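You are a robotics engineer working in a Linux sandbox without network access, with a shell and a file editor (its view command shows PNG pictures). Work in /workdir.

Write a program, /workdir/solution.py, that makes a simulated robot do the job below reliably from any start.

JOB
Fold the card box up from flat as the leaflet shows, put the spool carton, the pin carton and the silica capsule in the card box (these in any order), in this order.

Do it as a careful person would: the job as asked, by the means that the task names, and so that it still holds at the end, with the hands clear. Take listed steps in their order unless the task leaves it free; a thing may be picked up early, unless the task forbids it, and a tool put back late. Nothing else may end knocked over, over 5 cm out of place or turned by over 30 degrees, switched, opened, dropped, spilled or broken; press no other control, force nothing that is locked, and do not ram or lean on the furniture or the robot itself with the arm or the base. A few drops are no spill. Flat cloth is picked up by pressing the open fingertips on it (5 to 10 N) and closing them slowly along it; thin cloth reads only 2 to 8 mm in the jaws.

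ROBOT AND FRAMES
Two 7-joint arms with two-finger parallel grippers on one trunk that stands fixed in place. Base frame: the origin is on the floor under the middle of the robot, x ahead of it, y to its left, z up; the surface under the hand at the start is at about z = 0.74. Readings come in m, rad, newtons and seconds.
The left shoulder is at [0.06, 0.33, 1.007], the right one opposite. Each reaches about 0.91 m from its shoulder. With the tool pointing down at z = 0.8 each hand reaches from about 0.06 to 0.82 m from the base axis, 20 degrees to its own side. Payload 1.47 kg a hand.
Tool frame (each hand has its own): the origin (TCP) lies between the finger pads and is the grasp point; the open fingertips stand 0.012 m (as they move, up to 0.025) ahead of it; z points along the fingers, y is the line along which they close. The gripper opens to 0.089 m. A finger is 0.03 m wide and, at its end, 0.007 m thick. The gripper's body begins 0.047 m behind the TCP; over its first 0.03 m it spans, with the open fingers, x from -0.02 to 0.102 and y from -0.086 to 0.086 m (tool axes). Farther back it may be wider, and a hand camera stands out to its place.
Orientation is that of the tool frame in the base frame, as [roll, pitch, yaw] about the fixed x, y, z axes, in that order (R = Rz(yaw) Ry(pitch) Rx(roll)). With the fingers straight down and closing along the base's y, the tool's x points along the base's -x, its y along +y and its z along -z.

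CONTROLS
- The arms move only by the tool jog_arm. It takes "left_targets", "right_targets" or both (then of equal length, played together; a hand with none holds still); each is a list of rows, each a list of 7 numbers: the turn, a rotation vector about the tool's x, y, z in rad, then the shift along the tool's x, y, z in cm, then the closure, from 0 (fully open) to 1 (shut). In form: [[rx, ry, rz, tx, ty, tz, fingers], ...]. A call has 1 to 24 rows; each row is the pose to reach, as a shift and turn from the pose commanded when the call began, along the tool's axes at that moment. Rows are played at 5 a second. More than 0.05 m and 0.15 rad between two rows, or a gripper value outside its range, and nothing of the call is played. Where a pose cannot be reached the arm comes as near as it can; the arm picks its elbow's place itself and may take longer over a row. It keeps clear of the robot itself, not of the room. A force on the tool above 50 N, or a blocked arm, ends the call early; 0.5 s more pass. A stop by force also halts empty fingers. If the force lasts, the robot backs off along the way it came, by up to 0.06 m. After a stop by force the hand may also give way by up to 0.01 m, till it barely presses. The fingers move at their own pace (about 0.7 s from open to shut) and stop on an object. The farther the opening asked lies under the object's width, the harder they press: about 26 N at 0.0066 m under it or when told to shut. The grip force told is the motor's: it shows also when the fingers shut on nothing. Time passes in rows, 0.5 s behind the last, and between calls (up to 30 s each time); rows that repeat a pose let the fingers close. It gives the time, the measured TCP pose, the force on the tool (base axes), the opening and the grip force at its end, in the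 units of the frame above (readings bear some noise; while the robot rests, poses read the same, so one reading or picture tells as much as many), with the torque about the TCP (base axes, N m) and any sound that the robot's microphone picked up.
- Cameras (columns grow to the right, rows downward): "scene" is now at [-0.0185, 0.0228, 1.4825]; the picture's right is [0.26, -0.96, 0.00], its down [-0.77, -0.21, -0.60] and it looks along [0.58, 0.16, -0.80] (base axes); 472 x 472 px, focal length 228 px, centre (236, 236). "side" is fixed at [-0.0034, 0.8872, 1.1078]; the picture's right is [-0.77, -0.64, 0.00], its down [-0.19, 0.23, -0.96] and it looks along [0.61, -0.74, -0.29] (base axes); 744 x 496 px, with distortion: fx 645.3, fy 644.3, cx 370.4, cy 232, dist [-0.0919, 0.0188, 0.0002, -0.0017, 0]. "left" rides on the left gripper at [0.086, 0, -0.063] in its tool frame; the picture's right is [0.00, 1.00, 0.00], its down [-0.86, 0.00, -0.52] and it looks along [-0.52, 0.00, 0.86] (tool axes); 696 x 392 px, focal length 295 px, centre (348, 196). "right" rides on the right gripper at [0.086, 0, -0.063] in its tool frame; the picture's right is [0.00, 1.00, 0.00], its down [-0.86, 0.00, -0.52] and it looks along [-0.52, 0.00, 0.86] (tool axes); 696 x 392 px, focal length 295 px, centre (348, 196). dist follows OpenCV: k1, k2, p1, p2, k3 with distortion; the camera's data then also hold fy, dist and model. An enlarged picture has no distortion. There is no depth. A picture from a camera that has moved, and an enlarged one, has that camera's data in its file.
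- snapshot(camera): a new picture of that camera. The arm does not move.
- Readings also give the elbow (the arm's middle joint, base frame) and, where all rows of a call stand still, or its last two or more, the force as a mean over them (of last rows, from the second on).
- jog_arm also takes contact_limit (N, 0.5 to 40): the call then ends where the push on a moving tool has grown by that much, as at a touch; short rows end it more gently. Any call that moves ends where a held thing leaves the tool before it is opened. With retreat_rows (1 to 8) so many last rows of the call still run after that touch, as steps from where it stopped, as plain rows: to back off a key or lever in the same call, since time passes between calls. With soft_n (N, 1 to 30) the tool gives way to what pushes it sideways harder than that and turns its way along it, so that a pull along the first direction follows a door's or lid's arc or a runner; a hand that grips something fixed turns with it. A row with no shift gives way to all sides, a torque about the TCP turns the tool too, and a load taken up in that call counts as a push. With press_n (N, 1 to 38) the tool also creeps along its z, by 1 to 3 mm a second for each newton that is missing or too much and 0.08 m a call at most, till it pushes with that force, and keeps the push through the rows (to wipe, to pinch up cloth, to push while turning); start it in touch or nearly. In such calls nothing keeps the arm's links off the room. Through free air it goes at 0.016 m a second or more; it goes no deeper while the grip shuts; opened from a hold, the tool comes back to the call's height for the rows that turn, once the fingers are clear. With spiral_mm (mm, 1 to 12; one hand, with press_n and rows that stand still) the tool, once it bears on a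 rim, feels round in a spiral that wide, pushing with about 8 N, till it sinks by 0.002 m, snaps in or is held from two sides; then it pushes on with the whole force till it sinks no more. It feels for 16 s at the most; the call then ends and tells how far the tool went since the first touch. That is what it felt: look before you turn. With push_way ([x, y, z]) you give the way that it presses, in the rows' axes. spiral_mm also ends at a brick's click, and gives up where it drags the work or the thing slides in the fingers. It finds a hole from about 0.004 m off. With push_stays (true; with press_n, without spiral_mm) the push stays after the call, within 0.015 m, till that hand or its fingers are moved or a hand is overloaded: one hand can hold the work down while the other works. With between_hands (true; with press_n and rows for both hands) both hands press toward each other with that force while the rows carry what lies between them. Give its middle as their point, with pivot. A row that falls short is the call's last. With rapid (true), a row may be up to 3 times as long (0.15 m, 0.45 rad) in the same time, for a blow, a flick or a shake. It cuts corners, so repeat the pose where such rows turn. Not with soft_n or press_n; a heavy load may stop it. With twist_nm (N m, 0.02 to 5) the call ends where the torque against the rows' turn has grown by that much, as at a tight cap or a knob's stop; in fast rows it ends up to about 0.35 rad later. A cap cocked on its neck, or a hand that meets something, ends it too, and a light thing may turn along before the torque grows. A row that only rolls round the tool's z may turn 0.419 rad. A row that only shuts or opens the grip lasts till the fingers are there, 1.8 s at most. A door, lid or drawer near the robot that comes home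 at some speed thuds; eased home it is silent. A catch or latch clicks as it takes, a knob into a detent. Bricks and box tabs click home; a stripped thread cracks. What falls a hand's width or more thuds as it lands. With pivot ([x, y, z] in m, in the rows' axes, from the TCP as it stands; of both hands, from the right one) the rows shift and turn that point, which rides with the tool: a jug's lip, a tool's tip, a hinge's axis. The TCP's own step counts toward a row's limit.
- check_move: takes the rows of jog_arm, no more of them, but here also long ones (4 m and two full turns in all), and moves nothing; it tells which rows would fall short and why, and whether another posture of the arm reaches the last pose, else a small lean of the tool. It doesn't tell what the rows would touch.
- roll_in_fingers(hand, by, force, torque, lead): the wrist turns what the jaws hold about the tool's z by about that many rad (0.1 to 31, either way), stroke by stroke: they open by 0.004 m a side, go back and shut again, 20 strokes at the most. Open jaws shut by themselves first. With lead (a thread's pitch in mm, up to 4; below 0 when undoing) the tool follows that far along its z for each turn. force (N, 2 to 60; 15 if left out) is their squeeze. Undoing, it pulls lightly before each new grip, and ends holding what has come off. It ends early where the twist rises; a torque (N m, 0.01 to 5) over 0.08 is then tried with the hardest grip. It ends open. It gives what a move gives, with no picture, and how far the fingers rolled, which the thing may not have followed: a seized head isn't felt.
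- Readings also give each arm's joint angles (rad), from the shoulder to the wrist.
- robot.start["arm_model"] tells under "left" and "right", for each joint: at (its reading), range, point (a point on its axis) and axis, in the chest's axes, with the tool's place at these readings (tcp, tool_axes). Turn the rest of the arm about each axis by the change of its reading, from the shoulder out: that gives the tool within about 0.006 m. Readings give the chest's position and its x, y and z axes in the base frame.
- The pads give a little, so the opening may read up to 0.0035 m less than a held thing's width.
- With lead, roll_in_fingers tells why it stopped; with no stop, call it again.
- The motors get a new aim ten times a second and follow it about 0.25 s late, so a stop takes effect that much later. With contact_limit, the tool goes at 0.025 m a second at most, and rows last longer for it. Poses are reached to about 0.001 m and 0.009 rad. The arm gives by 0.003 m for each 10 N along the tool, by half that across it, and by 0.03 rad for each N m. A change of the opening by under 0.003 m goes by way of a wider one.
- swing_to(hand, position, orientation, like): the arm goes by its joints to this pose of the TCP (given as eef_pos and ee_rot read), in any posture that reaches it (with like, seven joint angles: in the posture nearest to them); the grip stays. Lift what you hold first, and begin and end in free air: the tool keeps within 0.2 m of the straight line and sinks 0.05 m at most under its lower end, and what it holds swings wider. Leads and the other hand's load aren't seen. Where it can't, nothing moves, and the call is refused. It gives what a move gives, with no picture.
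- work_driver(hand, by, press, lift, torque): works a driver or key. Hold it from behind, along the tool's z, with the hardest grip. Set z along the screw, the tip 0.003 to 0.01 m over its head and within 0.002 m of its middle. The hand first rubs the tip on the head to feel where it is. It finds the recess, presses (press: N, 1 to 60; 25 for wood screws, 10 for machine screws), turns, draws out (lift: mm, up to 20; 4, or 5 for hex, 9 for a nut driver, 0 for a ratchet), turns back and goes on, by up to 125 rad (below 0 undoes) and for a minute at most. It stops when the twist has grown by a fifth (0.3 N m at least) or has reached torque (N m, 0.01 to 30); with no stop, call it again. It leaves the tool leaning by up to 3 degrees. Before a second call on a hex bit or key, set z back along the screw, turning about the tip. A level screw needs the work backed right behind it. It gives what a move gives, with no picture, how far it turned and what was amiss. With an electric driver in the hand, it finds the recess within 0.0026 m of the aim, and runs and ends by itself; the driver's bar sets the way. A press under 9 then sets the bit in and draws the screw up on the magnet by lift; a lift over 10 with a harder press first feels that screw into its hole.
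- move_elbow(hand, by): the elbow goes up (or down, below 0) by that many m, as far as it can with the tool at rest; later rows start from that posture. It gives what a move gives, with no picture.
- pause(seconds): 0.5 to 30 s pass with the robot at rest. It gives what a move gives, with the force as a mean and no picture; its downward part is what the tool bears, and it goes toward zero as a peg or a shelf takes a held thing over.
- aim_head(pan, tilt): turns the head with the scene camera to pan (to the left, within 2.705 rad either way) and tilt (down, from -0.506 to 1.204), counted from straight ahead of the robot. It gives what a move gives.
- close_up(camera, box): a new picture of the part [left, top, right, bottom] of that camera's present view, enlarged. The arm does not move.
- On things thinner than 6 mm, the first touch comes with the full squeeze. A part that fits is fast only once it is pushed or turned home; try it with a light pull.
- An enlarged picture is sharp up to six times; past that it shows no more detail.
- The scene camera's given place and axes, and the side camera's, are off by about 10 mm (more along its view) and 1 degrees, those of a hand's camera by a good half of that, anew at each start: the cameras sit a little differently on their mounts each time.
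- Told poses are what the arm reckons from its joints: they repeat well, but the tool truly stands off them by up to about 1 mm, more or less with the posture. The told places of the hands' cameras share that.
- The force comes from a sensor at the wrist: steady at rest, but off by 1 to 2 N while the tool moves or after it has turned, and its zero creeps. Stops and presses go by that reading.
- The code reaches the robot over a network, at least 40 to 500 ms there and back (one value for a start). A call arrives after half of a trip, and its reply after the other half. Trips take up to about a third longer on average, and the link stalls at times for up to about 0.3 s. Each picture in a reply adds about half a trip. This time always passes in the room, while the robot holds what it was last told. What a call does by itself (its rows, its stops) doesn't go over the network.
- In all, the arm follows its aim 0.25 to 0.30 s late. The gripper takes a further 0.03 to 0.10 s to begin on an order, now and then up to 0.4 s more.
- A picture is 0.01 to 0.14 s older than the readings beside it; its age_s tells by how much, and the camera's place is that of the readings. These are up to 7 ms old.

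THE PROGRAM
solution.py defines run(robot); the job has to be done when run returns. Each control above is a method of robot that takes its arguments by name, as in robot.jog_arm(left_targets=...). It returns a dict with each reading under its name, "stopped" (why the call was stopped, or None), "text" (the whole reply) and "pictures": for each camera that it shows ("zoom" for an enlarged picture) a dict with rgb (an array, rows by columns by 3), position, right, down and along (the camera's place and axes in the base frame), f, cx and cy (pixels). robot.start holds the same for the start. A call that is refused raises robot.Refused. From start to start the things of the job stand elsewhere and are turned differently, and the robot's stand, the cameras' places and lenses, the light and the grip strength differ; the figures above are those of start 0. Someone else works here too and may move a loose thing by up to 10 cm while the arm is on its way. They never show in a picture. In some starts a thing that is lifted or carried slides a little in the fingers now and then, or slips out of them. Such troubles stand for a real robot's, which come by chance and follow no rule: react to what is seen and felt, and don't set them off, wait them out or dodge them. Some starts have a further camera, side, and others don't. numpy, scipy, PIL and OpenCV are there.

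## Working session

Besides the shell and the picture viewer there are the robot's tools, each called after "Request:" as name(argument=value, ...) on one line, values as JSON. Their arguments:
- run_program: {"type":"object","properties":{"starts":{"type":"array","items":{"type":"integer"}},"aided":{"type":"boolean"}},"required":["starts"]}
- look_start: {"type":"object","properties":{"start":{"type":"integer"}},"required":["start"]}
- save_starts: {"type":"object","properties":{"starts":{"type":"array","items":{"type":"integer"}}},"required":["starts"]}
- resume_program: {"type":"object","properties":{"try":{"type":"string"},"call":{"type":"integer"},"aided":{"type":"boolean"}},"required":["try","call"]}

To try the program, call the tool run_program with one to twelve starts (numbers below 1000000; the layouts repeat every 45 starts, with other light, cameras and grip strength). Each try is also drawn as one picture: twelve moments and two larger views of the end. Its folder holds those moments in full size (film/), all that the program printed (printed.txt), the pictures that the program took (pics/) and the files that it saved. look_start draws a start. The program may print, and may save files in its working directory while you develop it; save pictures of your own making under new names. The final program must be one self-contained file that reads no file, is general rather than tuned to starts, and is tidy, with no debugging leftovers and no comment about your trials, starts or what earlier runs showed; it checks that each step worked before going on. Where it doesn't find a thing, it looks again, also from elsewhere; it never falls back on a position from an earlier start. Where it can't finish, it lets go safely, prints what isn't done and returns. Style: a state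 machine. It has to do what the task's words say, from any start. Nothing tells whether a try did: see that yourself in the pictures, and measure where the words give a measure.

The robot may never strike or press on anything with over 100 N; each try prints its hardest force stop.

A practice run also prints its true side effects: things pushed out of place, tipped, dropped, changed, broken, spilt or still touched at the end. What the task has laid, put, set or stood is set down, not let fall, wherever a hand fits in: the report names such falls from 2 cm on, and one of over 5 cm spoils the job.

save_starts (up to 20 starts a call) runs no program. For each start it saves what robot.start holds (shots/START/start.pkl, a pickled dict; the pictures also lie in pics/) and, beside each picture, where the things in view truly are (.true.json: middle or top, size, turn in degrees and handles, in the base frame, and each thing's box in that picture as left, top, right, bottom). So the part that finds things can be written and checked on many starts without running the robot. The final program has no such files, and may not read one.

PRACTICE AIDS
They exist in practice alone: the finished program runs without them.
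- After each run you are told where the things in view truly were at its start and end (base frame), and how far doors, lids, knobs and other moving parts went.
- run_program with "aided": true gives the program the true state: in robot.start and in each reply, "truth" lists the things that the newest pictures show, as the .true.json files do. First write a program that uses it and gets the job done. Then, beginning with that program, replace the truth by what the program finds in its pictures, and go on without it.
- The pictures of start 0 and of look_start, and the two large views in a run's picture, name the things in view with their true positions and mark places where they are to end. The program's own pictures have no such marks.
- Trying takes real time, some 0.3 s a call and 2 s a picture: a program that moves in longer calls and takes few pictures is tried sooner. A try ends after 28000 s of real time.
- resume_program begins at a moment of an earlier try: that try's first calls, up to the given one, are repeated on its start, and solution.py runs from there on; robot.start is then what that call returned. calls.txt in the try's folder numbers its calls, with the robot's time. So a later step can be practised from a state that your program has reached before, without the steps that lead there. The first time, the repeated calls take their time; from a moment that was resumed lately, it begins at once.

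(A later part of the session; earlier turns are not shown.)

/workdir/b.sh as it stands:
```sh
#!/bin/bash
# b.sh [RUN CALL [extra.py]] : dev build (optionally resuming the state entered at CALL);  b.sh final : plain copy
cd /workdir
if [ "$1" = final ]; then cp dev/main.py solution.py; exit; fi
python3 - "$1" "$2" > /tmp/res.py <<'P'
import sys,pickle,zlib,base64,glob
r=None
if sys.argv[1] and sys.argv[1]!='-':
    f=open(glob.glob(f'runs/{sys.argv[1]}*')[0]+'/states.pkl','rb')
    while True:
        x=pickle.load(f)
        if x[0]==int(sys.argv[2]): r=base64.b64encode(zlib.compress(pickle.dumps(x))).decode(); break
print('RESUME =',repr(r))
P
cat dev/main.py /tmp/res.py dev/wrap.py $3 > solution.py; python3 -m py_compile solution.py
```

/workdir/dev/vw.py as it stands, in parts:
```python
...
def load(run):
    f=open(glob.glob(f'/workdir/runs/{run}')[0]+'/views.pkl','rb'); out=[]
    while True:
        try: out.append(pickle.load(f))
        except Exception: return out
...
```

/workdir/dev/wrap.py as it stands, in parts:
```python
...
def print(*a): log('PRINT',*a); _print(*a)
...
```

```bash
cd /workdir && ls shots/3 shots/3/pics; python3 -c "
import json
d=json.load(open('shots/3/pics/000_scene.true.json'))
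print(json.dumps(d)[:2500])"; cat dev/summ.py; cat dev/lg.sh dev/lg2.sh
```

```text
shots/3:
pics
start.pkl

shots/3/pics:
000_left.json
000_left.png
000_left.true.json
000_right.json
000_right.png
000_right.true.json
000_scene.json
000_scene.png
000_scene.true.json
000_side.json
000_side.png
000_side.true.json
{"time_s": 0.0, "things": [{"name": "card box", "centre": [0.5, -0.112, 0.741], "size": [0.216, 0.133, 0.003], "yaw": 68.0, "tilt": 0, "foot_top_z": [0.74, 0.743], "box": [219, 236, 280, 277]}, {"name": "spool carton", "centre": [0.502, 0.307, 0.756], "size": [0.032, 0.108, 0.032], "yaw": -100.0, "tilt": 0, "foot_top_z": [0.74, 0.772], "box": [133, 244, 153, 271]}, {"name": "card box inside", "top": [0.496, -0.11, 0.743], "size": [0.172, 0.106], "yaw": 68.0}, {"name": "pin carton", "centre": [0.418, -0.407, 0.756], "size": [0.032, 0.08, 0.032], "yaw": 79.0, "tilt": 0, "foot_top_z": [0.74, 0.772], "box": [323, 256, 337, 279]}, {"name": "silica capsule", "centre": [0.534, -0.359, 0.757], "size": [0.04, 0.04, 0.034], "yaw": 162.0, "tilt": 0, "foot_top_z": [0.74, 0.774], "box": [303, 237, 315, 250]}, {"name": "card box left inner wall", "centre": [0.421, -0.305, 0.741], "handles": [[0.412, -0.327, 0.741]], "moves": "turns", "axis": [-0.93, 0.38, 0.0], "pivot": [0.433, -0.276, 0.741], "now": 0.0, "shut_open": [90.0, 0.0], "box": [291, 255, 312, 286]}, {"name": "card box left wall top", "centre": [0.434, -0.273, 0.741], "moves": "turns", "axis": [-0.93, 0.38, 0.0], "pivot": [0.435, -0.27, 0.741], "now": 0.0, "shut_open": [90.0, 0.0], "box": [290, 254, 297, 281]}, {"name": "card box left outer wall", "centre": [0.447, -0.241, 0.741], "moves": "turns", "axis": [-0.93, 0.38, 0.0], "pivot": [0.459, -0.212, 0.741], "now": 0.0, "shut_open": [90.0, 0.0], "box": [273, 250, 295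, 282]}, {"name": "card box left front ear", "centre": [0.539, -0.273, 0.741], "handles": [[0.526, -0.294, 0.741]], "moves": "turns", "axis": [-0.93, 0.38, 0.0], "pivot": [0.552, -0.246, 0.741], "now": 0.0, "shut_open": [90.0, 0.0], "box": [279, 239, 296, 253]}, {"name": "card box right back ear", "centre": [0.461, 0.05, 0.741], "handles": [[0.474, 0.071, 0.741]], "moves": "turns", "axis": [0.93, -0.38, 0.0], "pivot": [0.448, 0.023, 0.741], "now": 0.0, "shut_open": [90.0, 0.0], "box": [201, 258, 219, 274]}, {"name": "card box left back ear", "centre": [0.359, -0.2, 0.741], "handles": [[0.354, -0.224, 0.741]], "moves": "turns", "axis": [-0.93, 0.38, 0.0], "pivot": [0.369, -0.171, 0.741], "now": 0.0, "shut_open": [90.0, 0.0], "box": [268, 277, 288, 293]}, {"name": "card box back wall", "centre": [0.409, -0.074, 0.741], "moves": "turns", "axis": [0.38, 0.93, 0.0], "pivot": [0.438, -0.086, 0.741], "now": 0.0, "shut_open": [90.0, 0.0], "box": [214, 261, 272, 291]}, {"name": "card box right outer wall", 
import pickle,json,glob,numpy as np
def things(s):
    T={}
    for f in glob.glob(f'/workdir/shots/{s}/pics/*.true.json'):
        for t in json.load(open(f))['things']: T[t['name']]=t
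    return T
if __name__=='__main__':
  names=set()
  for s in range(48):
    T=things(s); names|=set(T)
    st=pickle.load(open(f'shots/{s}/start.pkl','rb'))
    b=T['card box']
    g=lambda n:(T[n]['centre'],T[n]['size'],T[n]['yaw']) if n in T else None
    try: h=np.linalg.norm(np.subtract(T['card box left outer wall']['pivot'],T['card box left wall top']['pivot']))
    except: h=0
    print(s,'side' in st['pictures'],b['centre'],b['size'],b['yaw'],round(h,3),'|',*[ (n[:6],t['centre'],t.get('size'),t.get('yaw')) for n,t in sorted(T.items()) if not n.startswith('card box')])
  print(names)
#!/bin/bash
# compact summary of runs: lg.sh PREFIX
for d in /workdir/runs/$1*; do echo "== $(basename $d)"; python3 - $d <<'P'
import sys,re
out=[];last=None
for l in open(sys.argv[1]+'/log.txt'):
    m=re.match(r'\[(\d+)\].*STATE (\w+)',l)
    if m:
        if last==m[2]: out[-1]+='+'
        else: out.append(f'{m[2]}@{m[1]}')
        last=m[2]
    elif l.startswith('PRINT') or 'REFUSED' in l or 'Error' in l or l.startswith('END'): out.append('\n   '+l.strip()[:170]+'\n'); last=None
    elif 'heard' in l: out.append('<'+re.search(r"heard: ([^']*)",l)[1]+'>')
print(' '.join(out).replace('\n \n','\n').rstrip())
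P
done
#!/bin/bash
cd /workdir; dev/lg.sh $1 2>&1 | tr -d '\n' | sed 's/  */ /g; s/PRINT pack: /|/g; s/PRINT ROUND/\nROUND/g; s/== /\n== /g; s/PRINT The box is folded and holds the spool carton, the pin carton and the silica capsule./DONE/g; s/had to be drawn clear first/drawn/g; s/the //g; s/ carton//g; s/silica //g; s/\.0,/,/g; s/\.0\]/]/g'; echo
```

```bash
cd /workdir && cat dev/wrap.py
```

```text
# ======================= dev wrapper =======================
import pickle as _pk, time as _tm, traceback as _tb
np.set_printoptions(precision=4,suppress=True,linewidth=200)
_L=open('log.txt','w')
def log(*a): _print(*a,file=_L); _L.flush()
_print=print
def print(*a): log('PRINT',*a); _print(*a)
_T={}; _SEEN=set(); _N=[0]; _PICS=[]; _NOW=[0]
class _Rob:
    def __init__(s,r):
        s._r=r; s.Refused=r.Refused; s.start=dict(r.start); s._note(r.start)
    def _note(s,r):
        tr=r.get('truth') or []
        if tr: _SEEN.clear()
        for t in tr: _T[t['name']]=t; _SEEN.add(t['name'])
        _NOW[0]=r.get('time',_NOW[0])
    def __getattr__(s,n):
        f=getattr(s._r,n)
        def g(**k):
            try: r=f(**k)
            except s.Refused as e:
                log('   REFUSED',n,str(e)[:300],k if n=='swing_to' else ''); raise
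            _N[0]+=1; s._note(r)
            ex=[l for l in r['text'].split('\n') if l and not l.startswith(('left_','right_','chest','head','time')) and 'joints allow' not in l and not l.startswith('stops so far')]
            if ex and n not in('snapshot','close_up'): log(f'   ![{_N[0]}]',n,[e.replace('the force on the tool changed by as much as was asked; the commanded pose now lies on the row\'s line, as far along as the tool got','touch')[:230] for e in ex])
            if n in('jog_arm','swing_to','pause'):
                _C.write(f"{_N[0]} {_NOW[0]:.1f} {n} {[x for x in k if 'targets' not in x] if n=='jog_arm' else ''} "+' | '.join(f"{h[0]} {np.round(r[h+'_eef_pos'],4)} F{np.round(r[h+'_wrist_force'],1)} w{r[h+'_grip_width']:.4f} q{np.round(r[h+'_joint angles'],1)}" for h in SIDE if n=='pause' or h+'_targets' in k or k.get('hand')==h)+'\n'); _C.flush()
            return r
        return g
_C=open('moves.txt','w')
def truebox(yaw0=0):
    if 'card box' not in _T: return None
    b=_T['card box']; yaw=np.radians(b['yaw']); e=np.array([np.cos(yaw),np.sin(yaw)]); n=np.array([-e[1],e[0]]); c=np.array(b['centre'][:2])
    A=[[1,0,0],[0,1,0],[0,0,0.057]]; y=[0,0,0]
    for k,(a,d) in {'left outer wall':(-.1083,0),'right outer wall':(.1083,0),'front wall':(0,-.0666),'back wall':(0,.0666)}.items():
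        if 'card box '+k in _SEEN:
            r=a*e+d*n; y+=list(_T['card box '+k]['pivot'][:2]-c-r); A+=[[1,0,-r[1]],[0,1,r[0]]]
    x=np.linalg.lstsq(np.array(A),np.array(y),rcond=None)[0]
    Y=np.degrees(yaw+x[2])+90; f=1
    if abs(wrap(Y-yaw0))>90: Y+=180; f=-1
    V={'x':c[0]+x[0],'y':c[1]+x[1],'yaw':wrap(Y)}; g=lambda n:_T.get('card box '+n,{}).get('now',0)
    for w,k in(('front',-f),('back',f)):
        V['wall',k]=g(w+' wall')
        for d,s in(('left',f),('right',-f)):
            V['ear',s,k]=g(f'{d} {w} ear'); V['outer',s]=g(d+' outer wall'); V['top',s]=g(d+' wall top'); V['inner',s]=g(d+' inner wall')
    return Box(V)
def _nm(n): return n[0][0].upper()+(('r','','l')[n[1]+1] if n[0]!='wall' else '')+(('f','','b')[n[-1]+1] if n[0] in('wall','ear') else '')
def show(box,tag=''):
    t=truebox(box['yaw'])
    s=f"  [{_N[0]}] {tag} ({box['x']:.3f},{box['y']:.3f},{box['yaw']:.1f})"
    if t: s+=f" err({(box['x']-t['x'])*1e3:.1f},{(box['y']-t['y'])*1e3:.1f},{box['yaw']-t['yaw']:.1f})"
    log(s,' '.join(f"{_nm(n)}={box[n]:.0f}"+(f"/{t[n]:.0f}" if t else '') for n in CREASES if abs(box[n])>3 or t and abs(t[n])>3))
_vi=View.__init__
def _v(s,camera,picture,*a):
    _vi(s,camera,picture,*a); s.n=_N[0]; t=truebox()
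    d={k:picture[k] for k in('position','right','down','along','f','cx','cy')}
    d['png']=cv2.imencode('.png',np.asarray(picture['rgb']))[1]
    d.update(n=_N[0],cam=[k for k,c in _J[0].cameras.items() if c is camera][0],error=camera.error.copy(),colour=camera.table_colour.copy(),tl=camera.table_light,true=t and t.values,T={k:v for k,v in _T.items() if not k.startswith('card box ')},state=_S[0],box=_J[0].box and _J[0].box.values,hands={h:(m.place,m.axes,m.width) for h in SIDE for m in [_J[0].hands.measured(h)]})
    _pk.dump(d,_P); _P.flush()
View.__init__=_v; _P=open('views.pkl','wb'); _J=[None]; _S=['']; _MF=[]
_mf=misfit
def misfit(b,v):
    m=_mf(b,v); _MF.append(round(m*1e4,1)); return m
_ob=Job.observe
def _o(s,*v,**k):
    _MF.clear(); t=_tm.process_time()
    try: return _ob(s,*v,**k)
    finally: show(s.box,f'obs {[float(m) for m in _MF]} {_tm.process_time()-t:.1f}s')
Job.observe=_o
def _li(tag,name,it):
    t=_T.get(name)
    log(f'  [{_N[0]}] {tag}',name,None if it is None else f'{it.middle} yaw {wrap(bearing(it.axes[:,0]),180):.0f} slope {it.slope():.0f} up {it.axes[2,2]:.2f}',f"err {np.round((it.middle-t['centre'])*1e3,1)} {wrap(bearing(it.axes[:,0])-t['yaw']-90,180)*(name!=CAPSULE):.0f} tilt {t['tilt']}" if t and it else t and (t['centre'],t['tilt']) or '')
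    return it
_fi=find_item; _ft=find_tumbled
def find_item(name,view,*a,**k): return _li('item',name,_fi(name,view,*a,**k))
def find_tumbled(name,views): return _li('TUMBLED',name,_ft(name,views))
def _state(n):
    f=getattr(Job,n)
    def g(s):
        _S[0]=n; log(f'[{_N[0]}] t={_NOW[0]:.0f} STATE {n} clicks {s.hands.clicks}')
        _pk.dump((_N[0],n,_dump(s)),_K); _K.flush()
        r=f(s)
        if n=='survey': show(s.box,f'survey {[float(m) for m in _MF]}'); log('  table',s.table.front,s.table.right,'spot',s.spot['y'],*[f'{k} {c.error}' for k,c in s.cameras.items()])
        return r
    setattr(Job,n,g)
_K=open('states.pkl','wb')
_CL={c.__name__:c for c in(Box,Item,Table,Camera,Pose,View)}
def _enc(o):
    if type(o).__name__ in _CL: return ('OBJ',type(o).__name__,_enc({k:(np.zeros(v.shape,bool) if k=='card' else v) for k,v in o.__dict__.items() if not(isinstance(o,View) and k in('light','tint','table'))}))
    if type(o) is dict: return {k:_enc(v) for k,v in o.items()}
    return o
def _dec(o):
    if type(o) is tuple and len(o)==3 and isinstance(o[0],str) and o[0]=='OBJ':
        x=object.__new__(_CL[o[1]]); x.__dict__.update(_dec(o[2])); return x
    if type(o) is dict: return {k:_dec(v) for k,v in o.items()}
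    return o
def _dump(s): return _enc({'job':{k:v for k,v in s.__dict__.items() if k not in('robot','hands','survey')},'hands':{k:v for k,v in s.hands.__dict__.items() if k not in('robot','reply','arms')},'model':{k:s.robot.start[k] for k in('arm_model','chest position')}})
for _n in Job.TRIES: _state(_n)
def run(robot):
    r=_Rob(robot); t0=_tm.time()
    if RESUME:
        import zlib,base64
        _N[0],st,d=_pk.loads(zlib.decompress(base64.b64decode(RESUME))); d=_dec(d)
        r.start=dict(r.pause(seconds=0.5)); r.start.update(d['model'])
    j=_J[0]=Job(r)
    if RESUME: j.__dict__.update(d['job']); j.hands.__dict__.update(d['hands']); j.tries[st]-=1; j.survey=lambda:st; j.tries['survey']=0
    try: EXPERIMENT(j) if 'EXPERIMENT' in globals() else j.run()
    except Exception: log(_tb.format_exc()); _print('CRASH')
    log('END',_N[0],_NOW[0],'real',round(_tm.time()-t0))
    if j.box: show(j.box,'end')
```

```bash
cd /workdir && ./b.sh
```

```text
(no output)
```

Request:
run_program(starts=[5899,6306,6758,7209,7662,8118,8570,9023,9474], aided=false)

```text
start 5899: the program ran to its end; ended at 764 s after 365 calls; force stops 0; side effects: none; picture: runs/040_start5899/film.png
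truly, at the start (base frame, m): card box middle [0.588, 0.005, 0.741], turned 79.0 degrees; spool carton middle [0.475, 0.434, 0.756], turned -23.0 degrees; card box inside top [0.584, 0.005, 0.743], turned 79.0 degrees; pin carton middle [0.583, -0.336, 0.756], turned -33.0 degrees; silica capsule middle [0.354, -0.083, 0.757], turned -94.0 degrees; card box left back ear middle [0.467, -0.11, 0.741], turned to 0.0 degrees (shut 90.0, open 0.0); card box right back ear middle [0.518, 0.155, 0.741], turned to 0.0 degrees (shut 90.0, open 0.0); card box left inner wall middle [0.548, -0.201, 0.741], turned to 0.0 degrees (shut 90.0, open 0.0); card box left wall top middle [0.555, -0.167, 0.741], turned to 0.0 degrees (shut 90.0, open 0.0); card box left outer wall middle [0.562, -0.133, 0.741], turned to 0.0 degrees (shut 90.0, open 0.0); card box back wall middle [0.492, 0.023, 0.741], turned to 0.0 degrees (shut 90.0, open 0.0); card box right wall top middle [0.621, 0.176, 0.741], turned to 0.0 degrees (shut 90.0, open 0.0); card box right outer wall middle [0.614, 0.142, 0.741], turned to 0.0 degrees (shut 90.0, open 0.0); card box right inner wall middle [0.627, 0.21, 0.741], turned to 0.0 degrees (shut 90.0, open 0.0); card box left front ear middle [0.658, -0.146, 0.741], turned to 0.0 degrees (shut 90.0, open 0.0); card box right front ear middle [0.708, 0.119, 0.741], turned to 0.0 degrees (shut 90.0, open 0.0)
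truly, at the end (base frame, m): card box middle [0.407, -0.014, 0.741], turned -89.0 degrees; spool carton middle [0.406, 0.032, 0.759], turned -89.0 degrees; card box inside top [0.411, -0.014, 0.743], turned -89.0 degrees; pin carton middle [0.408, -0.061, 0.759], turned -89.0 degrees; silica capsule middle [0.405, -0.014, 0.76], turned -43.0 degrees; stop post middle [0.456, 0.695, 0.786], turned -90.0 degrees; punch holder middle [0.456, 0.755, 0.76], turned -90.0 degrees; card box right wall top middle [0.409, -0.12, 0.804], turned to 91.2 degrees (shut 90.0, open 0.0)
truly, parts that move: card box left back ear turns from 90 (shut) to 0 (open) degrees: 0 at the start, -59.2 to 155.4 on the way, 89.6 at the end; card box right back ear turns from 90 (shut) to 0 (open) degrees: 0 at the start, -59.2 to 154.3 on the way, 89.6 at the end; card box left inner wall turns from 90 (shut) to 0 (open) degrees: 0 at the start, 0 to 109.2 on the way, 87.6 at the end; card box left wall top turns from 90 (shut) to 0 (open) degrees: 0 at the start, 0 to 91.7 on the way, 91.7 at the end; card box left outer wall turns from 90 (shut) to 0 (open) degrees: 0 at the start, 0 to 90.4 on the way, 89.5 at the end; card box back wall turns from 90 (shut) to 0 (open) degrees: 0 at the start, 0 to 155.2 on the way, 87.3 at the end; card box right wall top turns from 90 (shut) to 0 (open) degrees: 0 at the start, 0 to 91.3 on the way, 91.2 at the end; card box right outer wall turns from 90 (shut) to 0 (open) degrees: 0 at the start, 0 to 90.4 on the way, 89.5 at the end
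The box is folded and holds the spool carton, the pin carton and the silica capsule.

start 6306: the program ran to its end; ended at 755 s after 370 calls; force stops 0; side effects: none; picture: runs/040_start6306/film.png
truly, at the start (base frame, m): card box middle [0.577, -0.036, 0.741], turned 96.0 degrees; spool carton middle [0.444, 0.36, 0.756], turned 69.0 degrees; card box inside top [0.573, -0.037, 0.743], turned 96.0 degrees; pin carton middle [0.692, -0.352, 0.756], turned 72.0 degrees; silica capsule middle [0.372, -0.344, 0.757], turned 80.0 degrees; card box left back ear middle [0.495, -0.18, 0.741], turned to 0.0 degrees (shut 90.0, open 0.0); card box left inner wall middle [0.599, -0.244, 0.741], turned to 0.0 degrees (shut 90.0, open 0.0); card box left wall top middle [0.595, -0.21, 0.741], turned to 0.0 degrees (shut 90.0, open 0.0); card box left outer wall middle [0.592, -0.176, 0.741], turned to 0.0 degrees (shut 90.0, open 0.0); card box back wall middle [0.48, -0.046, 0.741], turned to 0.0 degrees (shut 90.0, open 0.0); card box right back ear middle [0.468, 0.088, 0.741], turned to 0.0 degrees (shut 90.0, open 0.0); card box left front ear middle [0.687, -0.161, 0.741], turned to 0.0 degrees (shut 90.0, open 0.0); card box right outer wall middle [0.563, 0.103, 0.741], turned to 0.0 degrees (shut 90.0, open 0.0); card box right wall top middle [0.56, 0.138, 0.741], turned to 0.0 degrees (shut 90.0, open 0.0); card box right inner wall middle [0.556, 0.172, 0.741], turned to 0.0 degrees (shut 90.0, open 0.0); card box front wall middle [0.675, -0.026, 0.741], turned to 0.0 degrees (shut 90.0, open 0.0)
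truly, at the end (base frame, m): card box middle [0.413, 0.08, 0.741], turned -89.0 degrees; spool carton middle [0.412, 0.128, 0.759], turned 91.0 degrees; card box inside top [0.417, 0.08, 0.743], turned -89.0 degrees; pin carton middle [0.414, 0.034, 0.759], turned 91.0 degrees; silica capsule middle [0.413, 0.081, 0.76], turned 173.0 degrees; stop post middle [0.456, 0.595, 0.786], turned -90.0 degrees; punch holder middle [0.456, 0.655, 0.76], turned -90.0 degrees; card box left wall top middle [0.412, 0.185, 0.804], turned to 91.1 degrees (shut 90.0, open 0.0); card box left front ear middle [0.374, 0.185, 0.773], turned to 89.6 degrees (shut 90.0, open 0.0); card box left outer wall middle [0.412, 0.189, 0.773], turned to 89.5 degrees (shut 90.0, open 0.0); card box left inner wall middle [0.412, 0.182, 0.773], turned to 88.2 degrees (shut 90.0, open 0.0); top plate middle [0.636, 0.655, 0.751], turned -90.0 degrees; card box left back ear middle [0.45, 0.186, 0.773], turned to 89.6 degrees (shut 90.0, open 0.0)
truly, parts that move: card box left back ear turns from 90 (shut) to 0 (open) degrees: 0 at the start, -49.2 to 155.1 on the way, 89.6 at the end; card box left inner wall turns from 90 (shut) to 0 (open) degrees: 0 at the start, 0 to 110.5 on the way, 88.2 at the end; card box left wall top turns from 90 (shut) to 0 (open) degrees: 0 at the start, 0 to 91.1 on the way, 91.1 at the end; card box left outer wall turns from 90 (shut) to 0 (open) degrees: 0 at the start, 0 to 90.4 on the way, 89.5 at the end; card box back wall turns from 90 (shut) to 0 (open) degrees: 0 at the start, 0 to 152.3 on the way, 87.3 at the end; card box right back ear turns from 90 (shut) to 0 (open) degrees: 0 at the start, -49.2 to 156.4 on the way, 89.6 at the end; card box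 left front ear turns from 90 (shut) to 0 (open) degrees: 0 at the start, -47.5 to 149.9 on the way, 89.6 at the end; card box right outer wall turns from 90 (shut) to 0 (open) degrees: 0 at the start, 0 to 90.4 on the way, 89.5 at the end
The box is folded and holds the spool carton, the pin carton and the silica capsule.

start 6758: the program ran to its end; ended at 708 s after 380 calls; force stops 0; side effects: none; picture: runs/040_start6758/film.png
truly, at the start (base frame, m): card box middle [0.582, 0.0, 0.741], turned 103.0 degrees; spool carton middle [0.497, 0.287, 0.756], turned -139.0 degrees; card box inside top [0.578, 0.0, 0.743], turned 103.0 degrees; pin carton middle [0.662, -0.347, 0.756], turned 47.0 degrees; silica capsule middle [0.433, -0.308, 0.757], turned -122.0 degrees; card box right back ear middle [0.458, 0.111, 0.741], turned to 0.0 degrees (shut 90.0, open 0.0); card box right outer wall middle [0.551, 0.137, 0.741], turned to 0.0 degrees (shut 90.0, open 0.0); card box right wall top middle [0.544, 0.171, 0.741], turned to 0.0 degrees (shut 90.0, open 0.0); card box right inner wall middle [0.536, 0.205, 0.741], turned to 0.0 degrees (shut 90.0, open 0.0); card box back wall middle [0.487, -0.021, 0.741], turned to 0.0 degrees (shut 90.0, open 0.0); card box right front ear middle [0.647, 0.153, 0.741], turned to 0.0 degrees (shut 90.0, open 0.0); card box left back ear middle [0.518, -0.152, 0.741], turned to 0.0 degrees (shut 90.0, open 0.0); card box front wall middle [0.678, 0.022, 0.741], turned to 0.0 degrees (shut 90.0, open 0.0); card box left wall top middle [0.621, -0.17, 0.741], turned to 0.0 degrees (shut 90.0, open 0.0); card box left inner wall middle [0.628, -0.204, 0.741], turned to 0.0 degrees (shut 90.0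, open 0.0); card box left outer wall middle [0.613, -0.136, 0.741], turned to 0.0 degrees (shut 90.0, open 0.0)
truly, at the end (base frame, m): card box middle [0.413, 0.043, 0.741], turned -89.0 degrees; spool carton middle [0.412, 0.089, 0.759], turned -89.0 degrees; card box inside top [0.417, 0.043, 0.743], turned -89.0 degrees; pin carton middle [0.413, -0.004, 0.759], turned 91.0 degrees; silica capsule middle [0.412, 0.043, 0.76], turned -26.0 degrees; stop post middle [0.456, 0.545, 0.786], turned -90.0 degrees; round punch middle [0.456, 0.605, 0.767], turned -90.0 degrees; punch holder middle [0.456, 0.605, 0.76], turned -90.0 degrees; top plate middle [0.636, 0.605, 0.751], turned -90.0 degrees; card box left wall top middle [0.411, 0.148, 0.804], turned to 90.5 degrees (shut 90.0, open 0.0); card box left front ear middle [0.373, 0.147, 0.773], turned to 89.6 degrees (shut 90.0, open 0.0); card box left outer wall middle [0.411, 0.151, 0.773], turned to 89.5 degrees (shut 90.0, open 0.0); card box left inner wall middle [0.411, 0.144, 0.773], turned to 88.8 degrees (shut 90.0, open 0.0); card box left back ear middle [0.449, 0.149, 0.773], turned to 89.6 degrees (shut 90.0, open 0.0)
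truly, parts that move: card box right back ear turns from 90 (shut) to 0 (open) degrees: 0 at the start, -53.2 to 154.1 on the way, 89.6 at the end; card box right outer wall turns from 90 (shut) to 0 (open) degrees: 0 at the start, 0 to 90.4 on the way, 89.5 at the end; card box right wall top turns from 90 (shut) to 0 (open) degrees: 0 at the start, 0 to 90.2 on the way, 90.1 at the end; card box right inner wall turns from 90 (shut) to 0 (open) degrees: 0 at the start, 0 to 109.6 on the way, 89.2 at the end; card box back wall turns from 90 (shut) to 0 (open) degrees: 0 at the start, 0 to 153.4 on the way, 87.5 at the end; card box right front ear turns from 90 (shut) to 0 (open) degrees: 0 at the start, -51.5 to 151.3 on the way, 89.6 at the end; card box left back ear turns from 90 (shut) to 0 (open) degrees: 0 at the start, -53.2 to 155.1 on the way, 89.6 at the end; card box front wall turns from 90 (shut) to 0 (open) degrees: 0 at the start, 0 to 152.9 on the way, 87.9 at the end
The box is folded and holds the spool carton, the pin carton and the silica capsule.

start 7209: the program ran to its end; ended at 686 s after 364 calls; force stops 0; side effects: none; picture: runs/040_start7209/film.png
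truly, at the start (base frame, m): card box middle [0.624, 0.185, 0.741], turned -94.0 degrees; spool carton middle [0.452, 0.297, 0.756], turned -14.0 degrees; card box inside top [0.628, 0.185, 0.743], turned -94.0 degrees; pin carton middle [0.585, -0.244, 0.756], turned -153.0 degrees; silica capsule middle [0.706, -0.247, 0.757], turned -165.0 degrees; card box front wall middle [0.526, 0.193, 0.741], turned to 0.0 degrees (shut 90.0, open 0.0); card box right front ear middle [0.517, 0.058, 0.741], turned to 0.0 degrees (shut 90.0, open 0.0); card box left front ear middle [0.537, 0.327, 0.741], turned to 0.0 degrees (shut 90.0, open 0.0); card box right outer wall middle [0.614, 0.046, 0.741], turned to 0.0 degrees (shut 90.0, open 0.0); card box left outer wall middle [0.634, 0.325, 0.741], turned to 0.0 degrees (shut 90.0, open 0.0); card box right wall top middle [0.611, 0.011, 0.741], turned to 0.0 degrees (shut 90.0, open 0.0); card box left wall top middle [0.636, 0.36, 0.741], turned to 0.0 degrees (shut 90.0, open 0.0); card box right inner wall middle [0.609, -0.023, 0.741], turned to 0.0 degrees (shut 90.0, open 0.0); card box left inner wall middle [0.639, 0.394, 0.741], turned to 0.0 degrees (shut 90.0, open 0.0); card box back wall middle [0.722, 0.178, 0.741], turned to 0.0 degrees (shut 90.0, open 0.0); card box right back ear middle [0.71, 0.044, 0.741], turned to 0.0 degrees (shut 90.0, open 0.0)
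truly, at the end (base frame, m): card box middle [0.462, 0.049, 0.741], turned 92.0 degrees; spool carton middle [0.46, 0.097, 0.759], turned -88.0 degrees; card box inside top [0.458, 0.049, 0.743], turned 92.0 degrees; pin carton middle [0.465, 0.002, 0.759], turned -88.0 degrees; silica capsule middle [0.462, 0.048, 0.76], turned -78.0 degrees; stop post middle [0.506, 0.695, 0.786], turned -90.0 degrees; round punch middle [0.506, 0.755, 0.767], turned -90.0 degrees; punch holder middle [0.506, 0.755, 0.76], turned -90.0 degrees; card box right wall top middle [0.459, 0.154, 0.804], turned to 91.5 degrees (shut 90.0, open 0.0); card box right back ear middle [0.421, 0.153, 0.773], turned to 89.6 degrees (shut 90.0, open 0.0); card box right outer wall middle [0.459, 0.157, 0.773], turned to 89.5 degrees (shut 90.0, open 0.0); card box right inner wall middle [0.459, 0.15, 0.773], turned to 87.9 degrees (shut 90.0, open 0.0)
truly, parts that move: card box front wall turns from 90 (shut) to 0 (open) degrees: 0 at the start, 0 to 150.7 on the way, 87.5 at the end; card box right front ear turns from 90 (shut) to 0 (open) degrees: 0 at the start, -43.2 to 153.5 on the way, 89.6 at the end; card box left front ear turns from 90 (shut) to 0 (open) degrees: 0 at the start, -43.2 to 154.3 on the way, 89.6 at the end; card box right outer wall turns from 90 (shut) to 0 (open) degrees: 0 at the start, -0.1 to 90.4 on the way, 89.5 at the end; card box left outer wall turns from 90 (shut) to 0 (open) degrees: 0 at the start, 0 to 90.4 on the way, 89.5 at the end; card box right wall top turns from 90 (shut) to 0 (open) degrees: 0 at the start, 0 to 91.5 on the way, 91.5 at the end; card box left wall top turns from 90 (shut) to 0 (open) degrees: 0 at the start, 0 to 91 on the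 way, 91 at the end; card box right inner wall turns from 90 (shut) to 0 (open) degrees: 0 at the start, 0 to 109.2 on the way, 87.9 at the end
The box is folded and holds the spool carton, the pin carton and the silica capsule.

start 7662: the program ran to its end; ended at 756 s after 404 calls; force stops 0; side effects: none; picture: runs/040_start7662/film.png
truly, at the start (base frame, m): card box middle [0.643, 0.003, 0.741], turned 95.0 degrees; spool carton middle [0.61, 0.28, 0.756], turned -90.0 degrees; card box inside top [0.639, 0.003, 0.743], turned 95.0 degrees; pin carton middle [0.484, -0.224, 0.756], turned -13.0 degrees; silica capsule middle [0.56, -0.396, 0.757], turned 176.0 degrees; card box right back ear middle [0.535, 0.129, 0.741], turned to 0.0 degrees (shut 90.0, open 0.0); card box left inner wall middle [0.66, -0.206, 0.741], turned to 0.0 degrees (shut 90.0, open 0.0); card box back wall middle [0.545, -0.005, 0.741], turned to 0.0 degrees (shut 90.0, open 0.0); card box left back ear middle [0.558, -0.14, 0.741], turned to 0.0 degrees (shut 90.0, open 0.0); card box left wall top middle [0.658, -0.171, 0.741], turned to 0.0 degrees (shut 90.0, open 0.0); card box right outer wall middle [0.631, 0.142, 0.741], turned to 0.0 degrees (shut 90.0, open 0.0); card box right wall top middle [0.629, 0.177, 0.741], turned to 0.0 degrees (shut 90.0, open 0.0); card box left outer wall middle [0.655, -0.137, 0.741], turned to 0.0 degrees (shut 90.0, open 0.0); card box right inner wall middle [0.626, 0.211, 0.741], turned to 0.0 degrees (shut 90.0, open 0.0); card box left front ear middle [0.751, -0.123, 0.741], turned to 0.0 degrees (shut 90.0, open 0.0); card box right front ear middle [0.728, 0.145, 0.741], turned to 0.0 degrees (shut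 90.0, open 0.0)
truly, at the end (base frame, m): card box middle [0.51, 0.036, 0.741], turned -90.0 degrees; spool carton middle [0.509, 0.084, 0.759], turned -90.0 degrees; card box inside top [0.514, 0.037, 0.743], turned -90.0 degrees; pin carton middle [0.511, -0.009, 0.759], turned -90.0 degrees; silica capsule middle [0.51, 0.037, 0.76], turned -86.0 degrees; punch holder middle [0.556, 0.705, 0.76], turned -90.0 degrees
truly, parts that move: card box right back ear turns from 90 (shut) to 0 (open) degrees: 0 at the start, -35.4 to 154.5 on the way, 89.6 at the end; card box left inner wall turns from 90 (shut) to 0 (open) degrees: 0 at the start, 0 to 109.8 on the way, 87.6 at the end; card box back wall turns from 90 (shut) to 0 (open) degrees: 0 at the start, 0 to 148.8 on the way, 87.4 at the end; card box left back ear turns from 90 (shut) to 0 (open) degrees: 0 at the start, -35.4 to 154.2 on the way, 89.6 at the end; card box left wall top turns from 90 (shut) to 0 (open) degrees: 0 at the start, 0 to 91.7 on the way, 91.7 at the end; card box right outer wall turns from 90 (shut) to 0 (open) degrees: 0 at the start, -0.1 to 90.4 on the way, 89.5 at the end; card box right wall top turns from 90 (shut) to 0 (open) degrees: 0 at the start, 0 to 90.3 on the way, 90.2 at the end; card box left outer wall turns from 90 (shut) to 0 (open) degrees: 0 at the start, 0 to 90.4 on the way, 89.5 at the end
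make_room: the right hand lost what it held
The box is folded and holds the spool carton, the pin carton and the silica capsule.

start 8118: the program ran to its end; ended at 641 s after 366 calls; force stops 0; side effects: none; picture: runs/040_start8118/film.png
truly, at the start (base frame, m): card box middle [0.631, 0.081, 0.741], turned 101.0 degrees; spool carton middle [0.614, 0.427, 0.756], turned 108.0 degrees; card box inside top [0.627, 0.08, 0.743], turned 101.0 degrees; pin carton middle [0.54, -0.198, 0.756], turned -79.0 degrees; silica capsule middle [0.664, -0.325, 0.757], turned -77.0 degrees; card box right back ear middle [0.511, 0.195, 0.741], turned to 0.0 degrees (shut 90.0, open 0.0); card box back wall middle [0.535, 0.062, 0.741], turned to 0.0 degrees (shut 90.0, open 0.0); card box right outer wall middle [0.605, 0.218, 0.741], turned to 0.0 degrees (shut 90.0, open 0.0); card box right wall top middle [0.598, 0.252, 0.741], turned to 0.0 degrees (shut 90.0, open 0.0); card box right inner wall middle [0.591, 0.286, 0.741], turned to 0.0 degrees (shut 90.0, open 0.0); card box left back ear middle [0.562, -0.07, 0.741], turned to 0.0 degrees (shut 90.0, open 0.0); card box right front ear middle [0.701, 0.231, 0.741], turned to 0.0 degrees (shut 90.0, open 0.0); card box left inner wall middle [0.671, -0.125, 0.741], turned to 0.0 degrees (shut 90.0, open 0.0); card box left wall top middle [0.664, -0.091, 0.741], turned to 0.0 degrees (shut 90.0, open 0.0); card box left outer wall middle [0.658, -0.057, 0.741], turned to 0.0 degrees (shut 90.0, open 0.0); card box front wall middle [0.728, 0.099, 0.741], turned to 0.0 degrees (shut 90.0, open 0.0)
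truly, at the end (base frame, m): card box middle [0.512, 0.028, 0.741], turned -89.0 degrees; spool carton middle [0.512, 0.075, 0.759], turned 91.0 degrees; card box inside top [0.516, 0.028, 0.743], turned -89.0 degrees; pin carton middle [0.514, -0.019, 0.759], turned -89.0 degrees; silica capsule middle [0.51, 0.029, 0.76], turned 11.0 degrees; punch holder middle [0.556, 0.755, 0.76], turned -90.0 degrees
truly, parts that move: card box right back ear turns from 90 (shut) to 0 (open) degrees: 0 at the start, -45.5 to 156.3 on the way, 89.6 at the end; card box back wall turns from 90 (shut) to 0 (open) degrees: 0 at the start, 0 to 151.3 on the way, 87.4 at the end; card box right outer wall turns from 90 (shut) to 0 (open) degrees: 0 at the start, 0 to 90.4 on the way, 89.5 at the end; card box right wall top turns from 90 (shut) to 0 (open) degrees: 0 at the start, 0 to 91.1 on the way, 91 at the end; card box right inner wall turns from 90 (shut) to 0 (open) degrees: 0 at the start, 0 to 109.6 on the way, 88.3 at the end; card box left back ear turns from 90 (shut) to 0 (open) degrees: 0 at the start, -45.5 to 154.4 on the way, 89.6 at the end; card box right front ear turns from 90 (shut) to 0 (open) degrees: 0 at the start, -45.4 to 151 on the way, 89.6 at the end; card box left inner wall turns from 90 (shut) to 0 (open) degrees: 0 at the start, 0 to 109.2 on the way, 88.1 at the end
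The box is folded and holds the spool carton, the pin carton and the silica capsule.

start 8570: the program ran to its end; ended at 714 s after 389 calls; force stops 0; side effects: none; picture: runs/040_start8570/film.png
truly, at the start (base frame, m): card box middle [0.575, 0.151, 0.741], turned 125.0 degrees; spool carton middle [0.598, 0.433, 0.756], turned -162.0 degrees; card box inside top [0.572, 0.149, 0.743], turned 125.0 degrees; pin carton middle [0.551, -0.215, 0.756], turned -111.0 degrees; silica capsule middle [0.696, -0.175, 0.757], turned -138.0 degrees; card box right back ear middle [0.418, 0.205, 0.741], turned to 0.0 degrees (shut 90.0, open 0.0); card box right outer wall middle [0.494, 0.266, 0.741], turned to 0.0 degrees (shut 90.0, open 0.0); card box right wall top middle [0.474, 0.294, 0.741], turned to 0.0 degrees (shut 90.0, open 0.0); card box right inner wall middle [0.454, 0.322, 0.741], turned to 0.0 degrees (shut 90.0, open 0.0); card box back wall middle [0.495, 0.095, 0.741], turned to 0.0 degrees (shut 90.0, open 0.0); card box right front ear middle [0.576, 0.317, 0.741], turned to 0.0 degrees (shut 90.0, open 0.0); card box front wall middle [0.655, 0.208, 0.741], turned to 0.0 degrees (shut 90.0, open 0.0); card box left back ear middle [0.574, -0.014, 0.741], turned to 0.0 degrees (shut 90.0, open 0.0)
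truly, at the end (base frame, m): card box middle [0.515, 0.055, 0.741], turned -90.0 degrees; spool carton middle [0.515, 0.101, 0.759], turned -90.0 degrees; card box inside top [0.519, 0.055, 0.743], turned -90.0 degrees; pin carton middle [0.515, 0.007, 0.759], turned -90.0 degrees; silica capsule middle [0.515, 0.054, 0.76], turned -59.0 degrees; stop post middle [0.556, 0.695, 0.786], turned -90.0 degrees; punch holder middle [0.556, 0.755, 0.76], turned -90.0 degrees; card box left front ear middle [0.478, 0.16, 0.773], turned to 89.6 degrees (shut 90.0, open 0.0); card box left wall top middle [0.516, 0.16, 0.804], turned to 90.1 degrees (shut 90.0, open 0.0)
truly, parts that move: card box right back ear turns from 90 (shut) to 0 (open) degrees: 0 at the start, -49.3 to 153.9 on the way, 89.6 at the end; card box right outer wall turns from 90 (shut) to 0 (open) degrees: 0 at the start, 0 to 90.4 on the way, 89.5 at the end; card box right wall top turns from 90 (shut) to 0 (open) degrees: 0 at the start, 0 to 91 on the way, 90.8 at the end; card box right inner wall turns from 90 (shut) to 0 (open) degrees: 0 at the start, 0 to 109.5 on the way, 88.5 at the end; card box back wall turns from 90 (shut) to 0 (open) degrees: 0 at the start, 0 to 152.3 on the way, 87.3 at the end; card box right front ear turns from 90 (shut) to 0 (open) degrees: 0 at the start, -50.7 to 151.1 on the way, 89.6 at the end; card box front wall turns from 90 (shut) to 0 (open) degrees: 0 at the start, 0 to 152.7 on the way, 88 at the end; card box left back ear turns from 90 (shut) to 0 (open) degrees: 0 at the start, -49.3 to 158.1 on the way, 89.6 at the end
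The box is folded and holds the spool carton, the pin carton and the silica capsule.

start 9023: the program ran to its end; ended at 716 s after 367 calls; force stops 0; side effects: none; picture: runs/040_start9023/film.png
truly, at the start (base frame, m): card box middle [0.63, -0.074, 0.741], turned -107.0 degrees; spool carton middle [0.547, 0.256, 0.756], turned -83.0 degrees; card box inside top [0.634, -0.075, 0.743], turned -107.0 degrees; pin carton middle [0.732, -0.449, 0.756], turned -38.0 degrees; silica capsule middle [0.518, -0.364, 0.757], turned -22.0 degrees; card box right inner wall middle [0.57, -0.274, 0.741], turned to 0.0 degrees (shut 90.0, open 0.0); card box left front ear middle [0.576, 0.083, 0.741], turned to 0.0 degrees (shut 90.0, open 0.0); card box right wall top middle [0.58, -0.241, 0.741], turned to 0.0 degrees (shut 90.0, open 0.0); card box right front ear middle [0.499, -0.175, 0.741], turned to 0.0 degrees (shut 90.0, open 0.0); card box front wall middle [0.536, -0.045, 0.741], turned to 0.0 degrees (shut 90.0, open 0.0); card box right outer wall middle [0.59, -0.208, 0.741], turned to 0.0 degrees (shut 90.0, open 0.0); card box left outer wall middle [0.671, 0.06, 0.741], turned to 0.0 degrees (shut 90.0, open 0.0); card box left wall top middle [0.681, 0.094, 0.741], turned to 0.0 degrees (shut 90.0, open 0.0); card box left inner wall middle [0.691, 0.127, 0.741], turned to 0.0 degrees (shut 90.0, open 0.0); card box right back ear middle [0.684, -0.231, 0.741], turned to 0.0 degrees (shut 90.0, open 0.0); card box left back ear middle [0.762, 0.028, 0.741], turned to 0.0 degrees (shut 90.0, open 0.0)
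truly, at the end (base frame, m): card box middle [0.51, 0.063, 0.741], turned 90.0 degrees; spool carton middle [0.509, 0.11, 0.759], turned -90.0 degrees; card box inside top [0.506, 0.063, 0.743], turned 90.0 degrees; pin carton middle [0.51, 0.016, 0.759], turned -90.0 degrees; silica capsule middle [0.509, 0.064, 0.76], turned 76.0 degrees; stop post middle [0.556, 0.545, 0.786], turned -90.0 degrees; punch holder middle [0.556, 0.605, 0.76], turned -90.0 degrees; card box right wall top middle [0.509, 0.168, 0.804], turned to 91.7 degrees (shut 90.0, open 0.0); card box right back ear middle [0.472, 0.168, 0.773], turned to 89.6 degrees (shut 90.0, open 0.0); card box right outer wall middle [0.509, 0.172, 0.773], turned to 89.5 degrees (shut 90.0, open 0.0); card box right inner wall middle [0.509, 0.165, 0.773], turned to 87.7 degrees (shut 90.0, open 0.0)
truly, parts that move: card box right inner wall turns from 90 (shut) to 0 (open) degrees: 0 at the start, 0 to 109.7 on the way, 87.7 at the end; card box left front ear turns from 90 (shut) to 0 (open) degrees: 0 at the start, -45.8 to 155 on the way, 89.6 at the end; card box right wall top turns from 90 (shut) to 0 (open) degrees: 0 at the start, 0 to 91.7 on the way, 91.7 at the end; card box right front ear turns from 90 (shut) to 0 (open) degrees: 0 at the start, -45.8 to 154.3 on the way, 89.6 at the end; card box front wall turns from 90 (shut) to 0 (open) degrees: 0 at the start, 0 to 151.4 on the way, 87.3 at the end; card box right outer wall turns from 90 (shut) to 0 (open) degrees: 0 at the start, 0 to 90.4 on the way, 89.5 at the end; card box left outer wall turns from 90 (shut) to 0 (open) degrees: 0 at the start, -0.1 to 90.4 on the way, 89.5 at the end; card box left wall top turns from 90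 (shut) to 0 (open) degrees: 0 at the start, 0 to 91.3 on the way, 91.2 at the end
The box is folded and holds the spool carton, the pin carton and the silica capsule.

start 9474: the program ran to its end; ended at 694 s after 373 calls; force stops 0; side effects: none; picture: runs/040_start9474/film.png
truly, at the start (base frame, m): card box middle [0.53, -0.002, 0.741], turned -73.0 degrees; spool carton middle [0.693, 0.319, 0.756], turned 142.0 degrees; card box inside top [0.534, -0.001, 0.743], turned -73.0 degrees; pin carton middle [0.666, -0.348, 0.756], turned -36.0 degrees; silica capsule middle [0.426, -0.283, 0.757], turned 118.0 degrees; card box left outer wall middle [0.489, 0.132, 0.741], turned to 0.0 degrees (shut 90.0, open 0.0); card box left front ear middle [0.398, 0.098, 0.741], turned to 0.0 degrees (shut 90.0, open 0.0); card box left wall top middle [0.478, 0.165, 0.741], turned to 0.0 degrees (shut 90.0, open 0.0); card box left inner wall middle [0.468, 0.198, 0.741], turned to 0.0 degrees (shut 90.0, open 0.0); card box left back ear middle [0.582, 0.156, 0.741], turned to 0.0 degrees (shut 90.0, open 0.0); card box front wall middle [0.436, -0.031, 0.741], turned to 0.0 degrees (shut 90.0, open 0.0); card box back wall middle [0.624, 0.027, 0.741], turned to 0.0 degrees (shut 90.0, open 0.0); card box right front ear middle [0.478, -0.159, 0.741], turned to 0.0 degrees (shut 90.0, open 0.0); card box right outer wall middle [0.572, -0.135, 0.741], turned to 0.0 degrees (shut 90.0, open 0.0); card box right wall top middle [0.582, -0.169, 0.741], turned to 0.0 degrees (shut 90.0, open 0.0); card box right inner wall middle [0.592, -0.202, 0.741], turned to 0.0 degrees (shut 90.0, open 0.0)
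truly, at the end (base frame, m): card box middle [0.456, 0.038, 0.741], turned 90.0 degrees; spool carton middle [0.456, 0.084, 0.759], turned 91.0 degrees; card box inside top [0.452, 0.038, 0.743], turned 90.0 degrees; pin carton middle [0.456, -0.009, 0.759], turned -90.0 degrees; silica capsule middle [0.454, 0.038, 0.76], turned -154.0 degrees; punch holder middle [0.506, 0.705, 0.76], turned -90.0 degrees; card box right wall top middle [0.456, 0.143, 0.804], turned to 90.9 degrees (shut 90.0, open 0.0); card box right back ear middle [0.418, 0.142, 0.773], turned to 89.6 degrees (shut 90.0, open 0.0); card box right outer wall middle [0.456, 0.146, 0.773], turned to 89.5 degrees (shut 90.0, open 0.0)
truly, parts that move: card box left outer wall turns from 90 (shut) to 0 (open) degrees: 0 at the start, 0 to 90.4 on the way, 89.5 at the end; card box left front ear turns from 90 (shut) to 0 (open) degrees: 0 at the start, -49.6 to 154.4 on the way, 89.6 at the end; card box left wall top turns from 90 (shut) to 0 (open) degrees: 0 at the start, 0 to 90.6 on the way, 90.6 at the end; card box left inner wall turns from 90 (shut) to 0 (open) degrees: 0 at the start, 0 to 109.3 on the way, 88.8 at the end; card box left back ear turns from 90 (shut) to 0 (open) degrees: 0 at the start, -48.9 to 150.8 on the way, 89.6 at the end; card box front wall turns from 90 (shut) to 0 (open) degrees: 0 at the start, 0 to 152.4 on the way, 87.4 at the end; card box back wall turns from 90 (shut) to 0 (open) degrees: 0 at the start, 0 to 152.2 on the way, 88.1 at the end; card box right front ear turns from 90 (shut) to 0 (open) degrees: 0 at the start, -49.6 to 156.1 on the way, 89.6 at the end
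pack: the pin carton lies elsewhere now
The box is folded and holds the spool carton, the pin carton and the silica capsule.
```

```bash
cd /workdir; dev/lg2.sh 040; grep -n -B12 -A16 "lost what" runs/040_start7662/log.txt | cut -c1-220
```

```text
== 040_start5899survey@0 make_room@27+ slide@48++ fold_wall@64 make_room@86 turn_box@91+ fold_wall@104 make_room@122 fold_ear@127++++ raise_end@204++ roll_end@237 <click, click>+ <click, click>+ pack@295+++ check@361 DONE END 365 763.7 real 646
== 040_start6306survey@0 make_room@27+ slide@48+++ fold_wall@70 make_room@91 turn_box@96+ fold_wall@109 make_room@127 fold_ear@132++++ raise_end@209++ roll_end@242 <click, click>+ <click, click>+ pack@299+++ check@366 DONE END 370 754.6 real 648
== 040_start6758survey@0 make_room@27++ slide@65++ fold_wall@81 make_room@102 turn_box@107+ fold_wall@120 make_room@138 fold_ear@143++++ raise_end@220++ roll_end@253 <click, click>+ <click, click>+ pack@310+++ check@376 DONE END 380 708.1 real 639
== 040_start7209survey@0 make_room@27+ slide@48++ fold_wall@64 make_room@85 turn_box@90+ fold_wall@103 make_room@121 fold_ear@126++++ raise_end@203++ roll_end@236 <click, click>+ <click, click>+ pack@294+++ check@360 DONE END 364 686.3 real 623
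== 040_start7662survey@0 make_room@27 PRINT make_room: right hand lost what it held make_room@42+ slide@63++ fold_wall@79 make_room@100 turn_box@105+ fold_wall@118 make_room@137 fold_ear@142++++ raise_end@219++ roll_end@252+ <click, click>+ <click, click>+ pack@334+++ check@400 DONE END 404 755.5 real 655
== 040_start8118survey@0 make_room@27+ slide@48++ fold_wall@64 make_room@85 turn_box@90+ fold_wall@103 make_room@122 fold_ear@127++++ raise_end@204++ roll_end@237 <click, click>+ <click, click>+ pack@296+++ check@362 DONE END 366 640.7 real 580
== 040_start8570survey@0 make_room@27+ slide@48++ fold_wall@64 make_room@85 turn_box@90+ fold_wall@103 make_room@122 fold_ear@127++++ raise_end@204++ roll_end@237 <click, click>++ <click, click>+ pack@319+++ check@385 DONE END 389 714.4 real 635
== 040_start9023survey@0 make_room@27+ slide@48++ fold_wall@64 make_room@85 turn_box@90+ fold_wall@103 make_room@121 fold_ear@126++++ raise_end@203++ roll_end@236 <click, click>+ <click, click>+ pack@296+++ check@363 DONE END 367 716.1 real 647
== 040_start9474survey@0 make_room@27+ slide@48++ fold_wall@63 make_room@84 turn_box@89+ fold_wall@102 make_room@120 fold_ear@125++++ raise_end@202++ roll_end@235 <click, click>+ <click, click>+ pack@293+ |pin lies elsewhere now pack@329++ check@369 DONE END 373 693.8 real 609
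2-  [24] item spool carton [0.6096 0.281  0.756 ] yaw 0 slope 0 up 1.00 
3-  [25] item pin carton [ 0.4822 -0.2247  0.756 ] yaw 78 slope 0 up 1.00 
4-  [26] item silica capsule [ 0.5589 -0.3976  0.757 ] yaw -33 slope 0 up 1.00 
5-  [27] survey [0.0, 0.0, 0.1, 0.0, 0.1, 1.4, 0.3, 0.0, 1.0] (0.642,0.002,4.6) 
6-  table 0.42600000000000027 -0.45499999999999974 spot 0.03529411764705883 scene [ 0.016   0.0014 -0.0014  0.0055  0.0072 -0.0066] left [ 0.0016  0.0019 -0.0014  0.0022 -0.0001 -0.0014] right [-0.005  -0.005   0.0048 -0
7-[27] t=44 STATE make_room clicks 0
8-  [28] obs [0.0] 0.2s (0.642,0.003,4.6) 
9-  [29] item spool carton [0.6092 0.2809 0.756 ] yaw 0 slope 0 up 1.00 
10-  [30] item pin carton [ 0.4823 -0.2246  0.756 ] yaw 77 slope 0 up 1.00 
11-  [31] item silica capsule [ 0.5585 -0.3974  0.757 ] yaw -13 slope 0 up 1.00 
12-  [34] item pin carton [ 0.4828 -0.2245  0.756 ] yaw 77 slope 0 up 1.00 
13-   ![40] jog_arm ['stopped in row 15 (right hand): the held thing left the tool; the commanded pose is now the measured one']
14:PRINT make_room: the right hand lost what it held
15-[42] t=71 STATE make_room clicks 0
16-  [43] obs [0.0] 0.2s (0.642,0.003,4.6) 
17-  [44] item spool carton [0.6091 0.2809 0.756 ] yaw 0 slope 0 up 1.00 
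18-  [45] item pin carton [ 0.6251 -0.3056  0.756 ] yaw 15 slope 0 up 1.00 
19-  [46] item silica capsule [ 0.5586 -0.3974  0.757 ] yaw 27 slope 0 up 1.00 
20-  [49] item spool carton [0.608  0.2811 0.756 ] yaw 0 slope 0 up 1.00 
21-   ![56] jog_arm ['stopped in row 17 (left hand): touch']
22-[58] t=94 STATE make_room clicks 0
23-  [60] obs [0.0] 0.2s (0.642,0.002,4.6) 
24-  [61] item spool carton [0.6467 0.3708 0.756 ] yaw 0 slope 0 up 1.00 
25-  [62] item pin carton [ 0.6251 -0.3055  0.756 ] yaw 16 slope 0 up 1.00 
26-  [63] item silica capsule [ 0.5585 -0.3974  0.757 ] yaw 67 slope 0 up 1.00 
27-[63] t=96 STATE slide clicks 0
28-  [64] obs [0.0] 0.1s (0.642,0.003,4.6) 
29-  [68] obs [0.0] 0.2s (0.642,0.003,4.6) 
30-[72] t=115 STATE slide clicks 0
```

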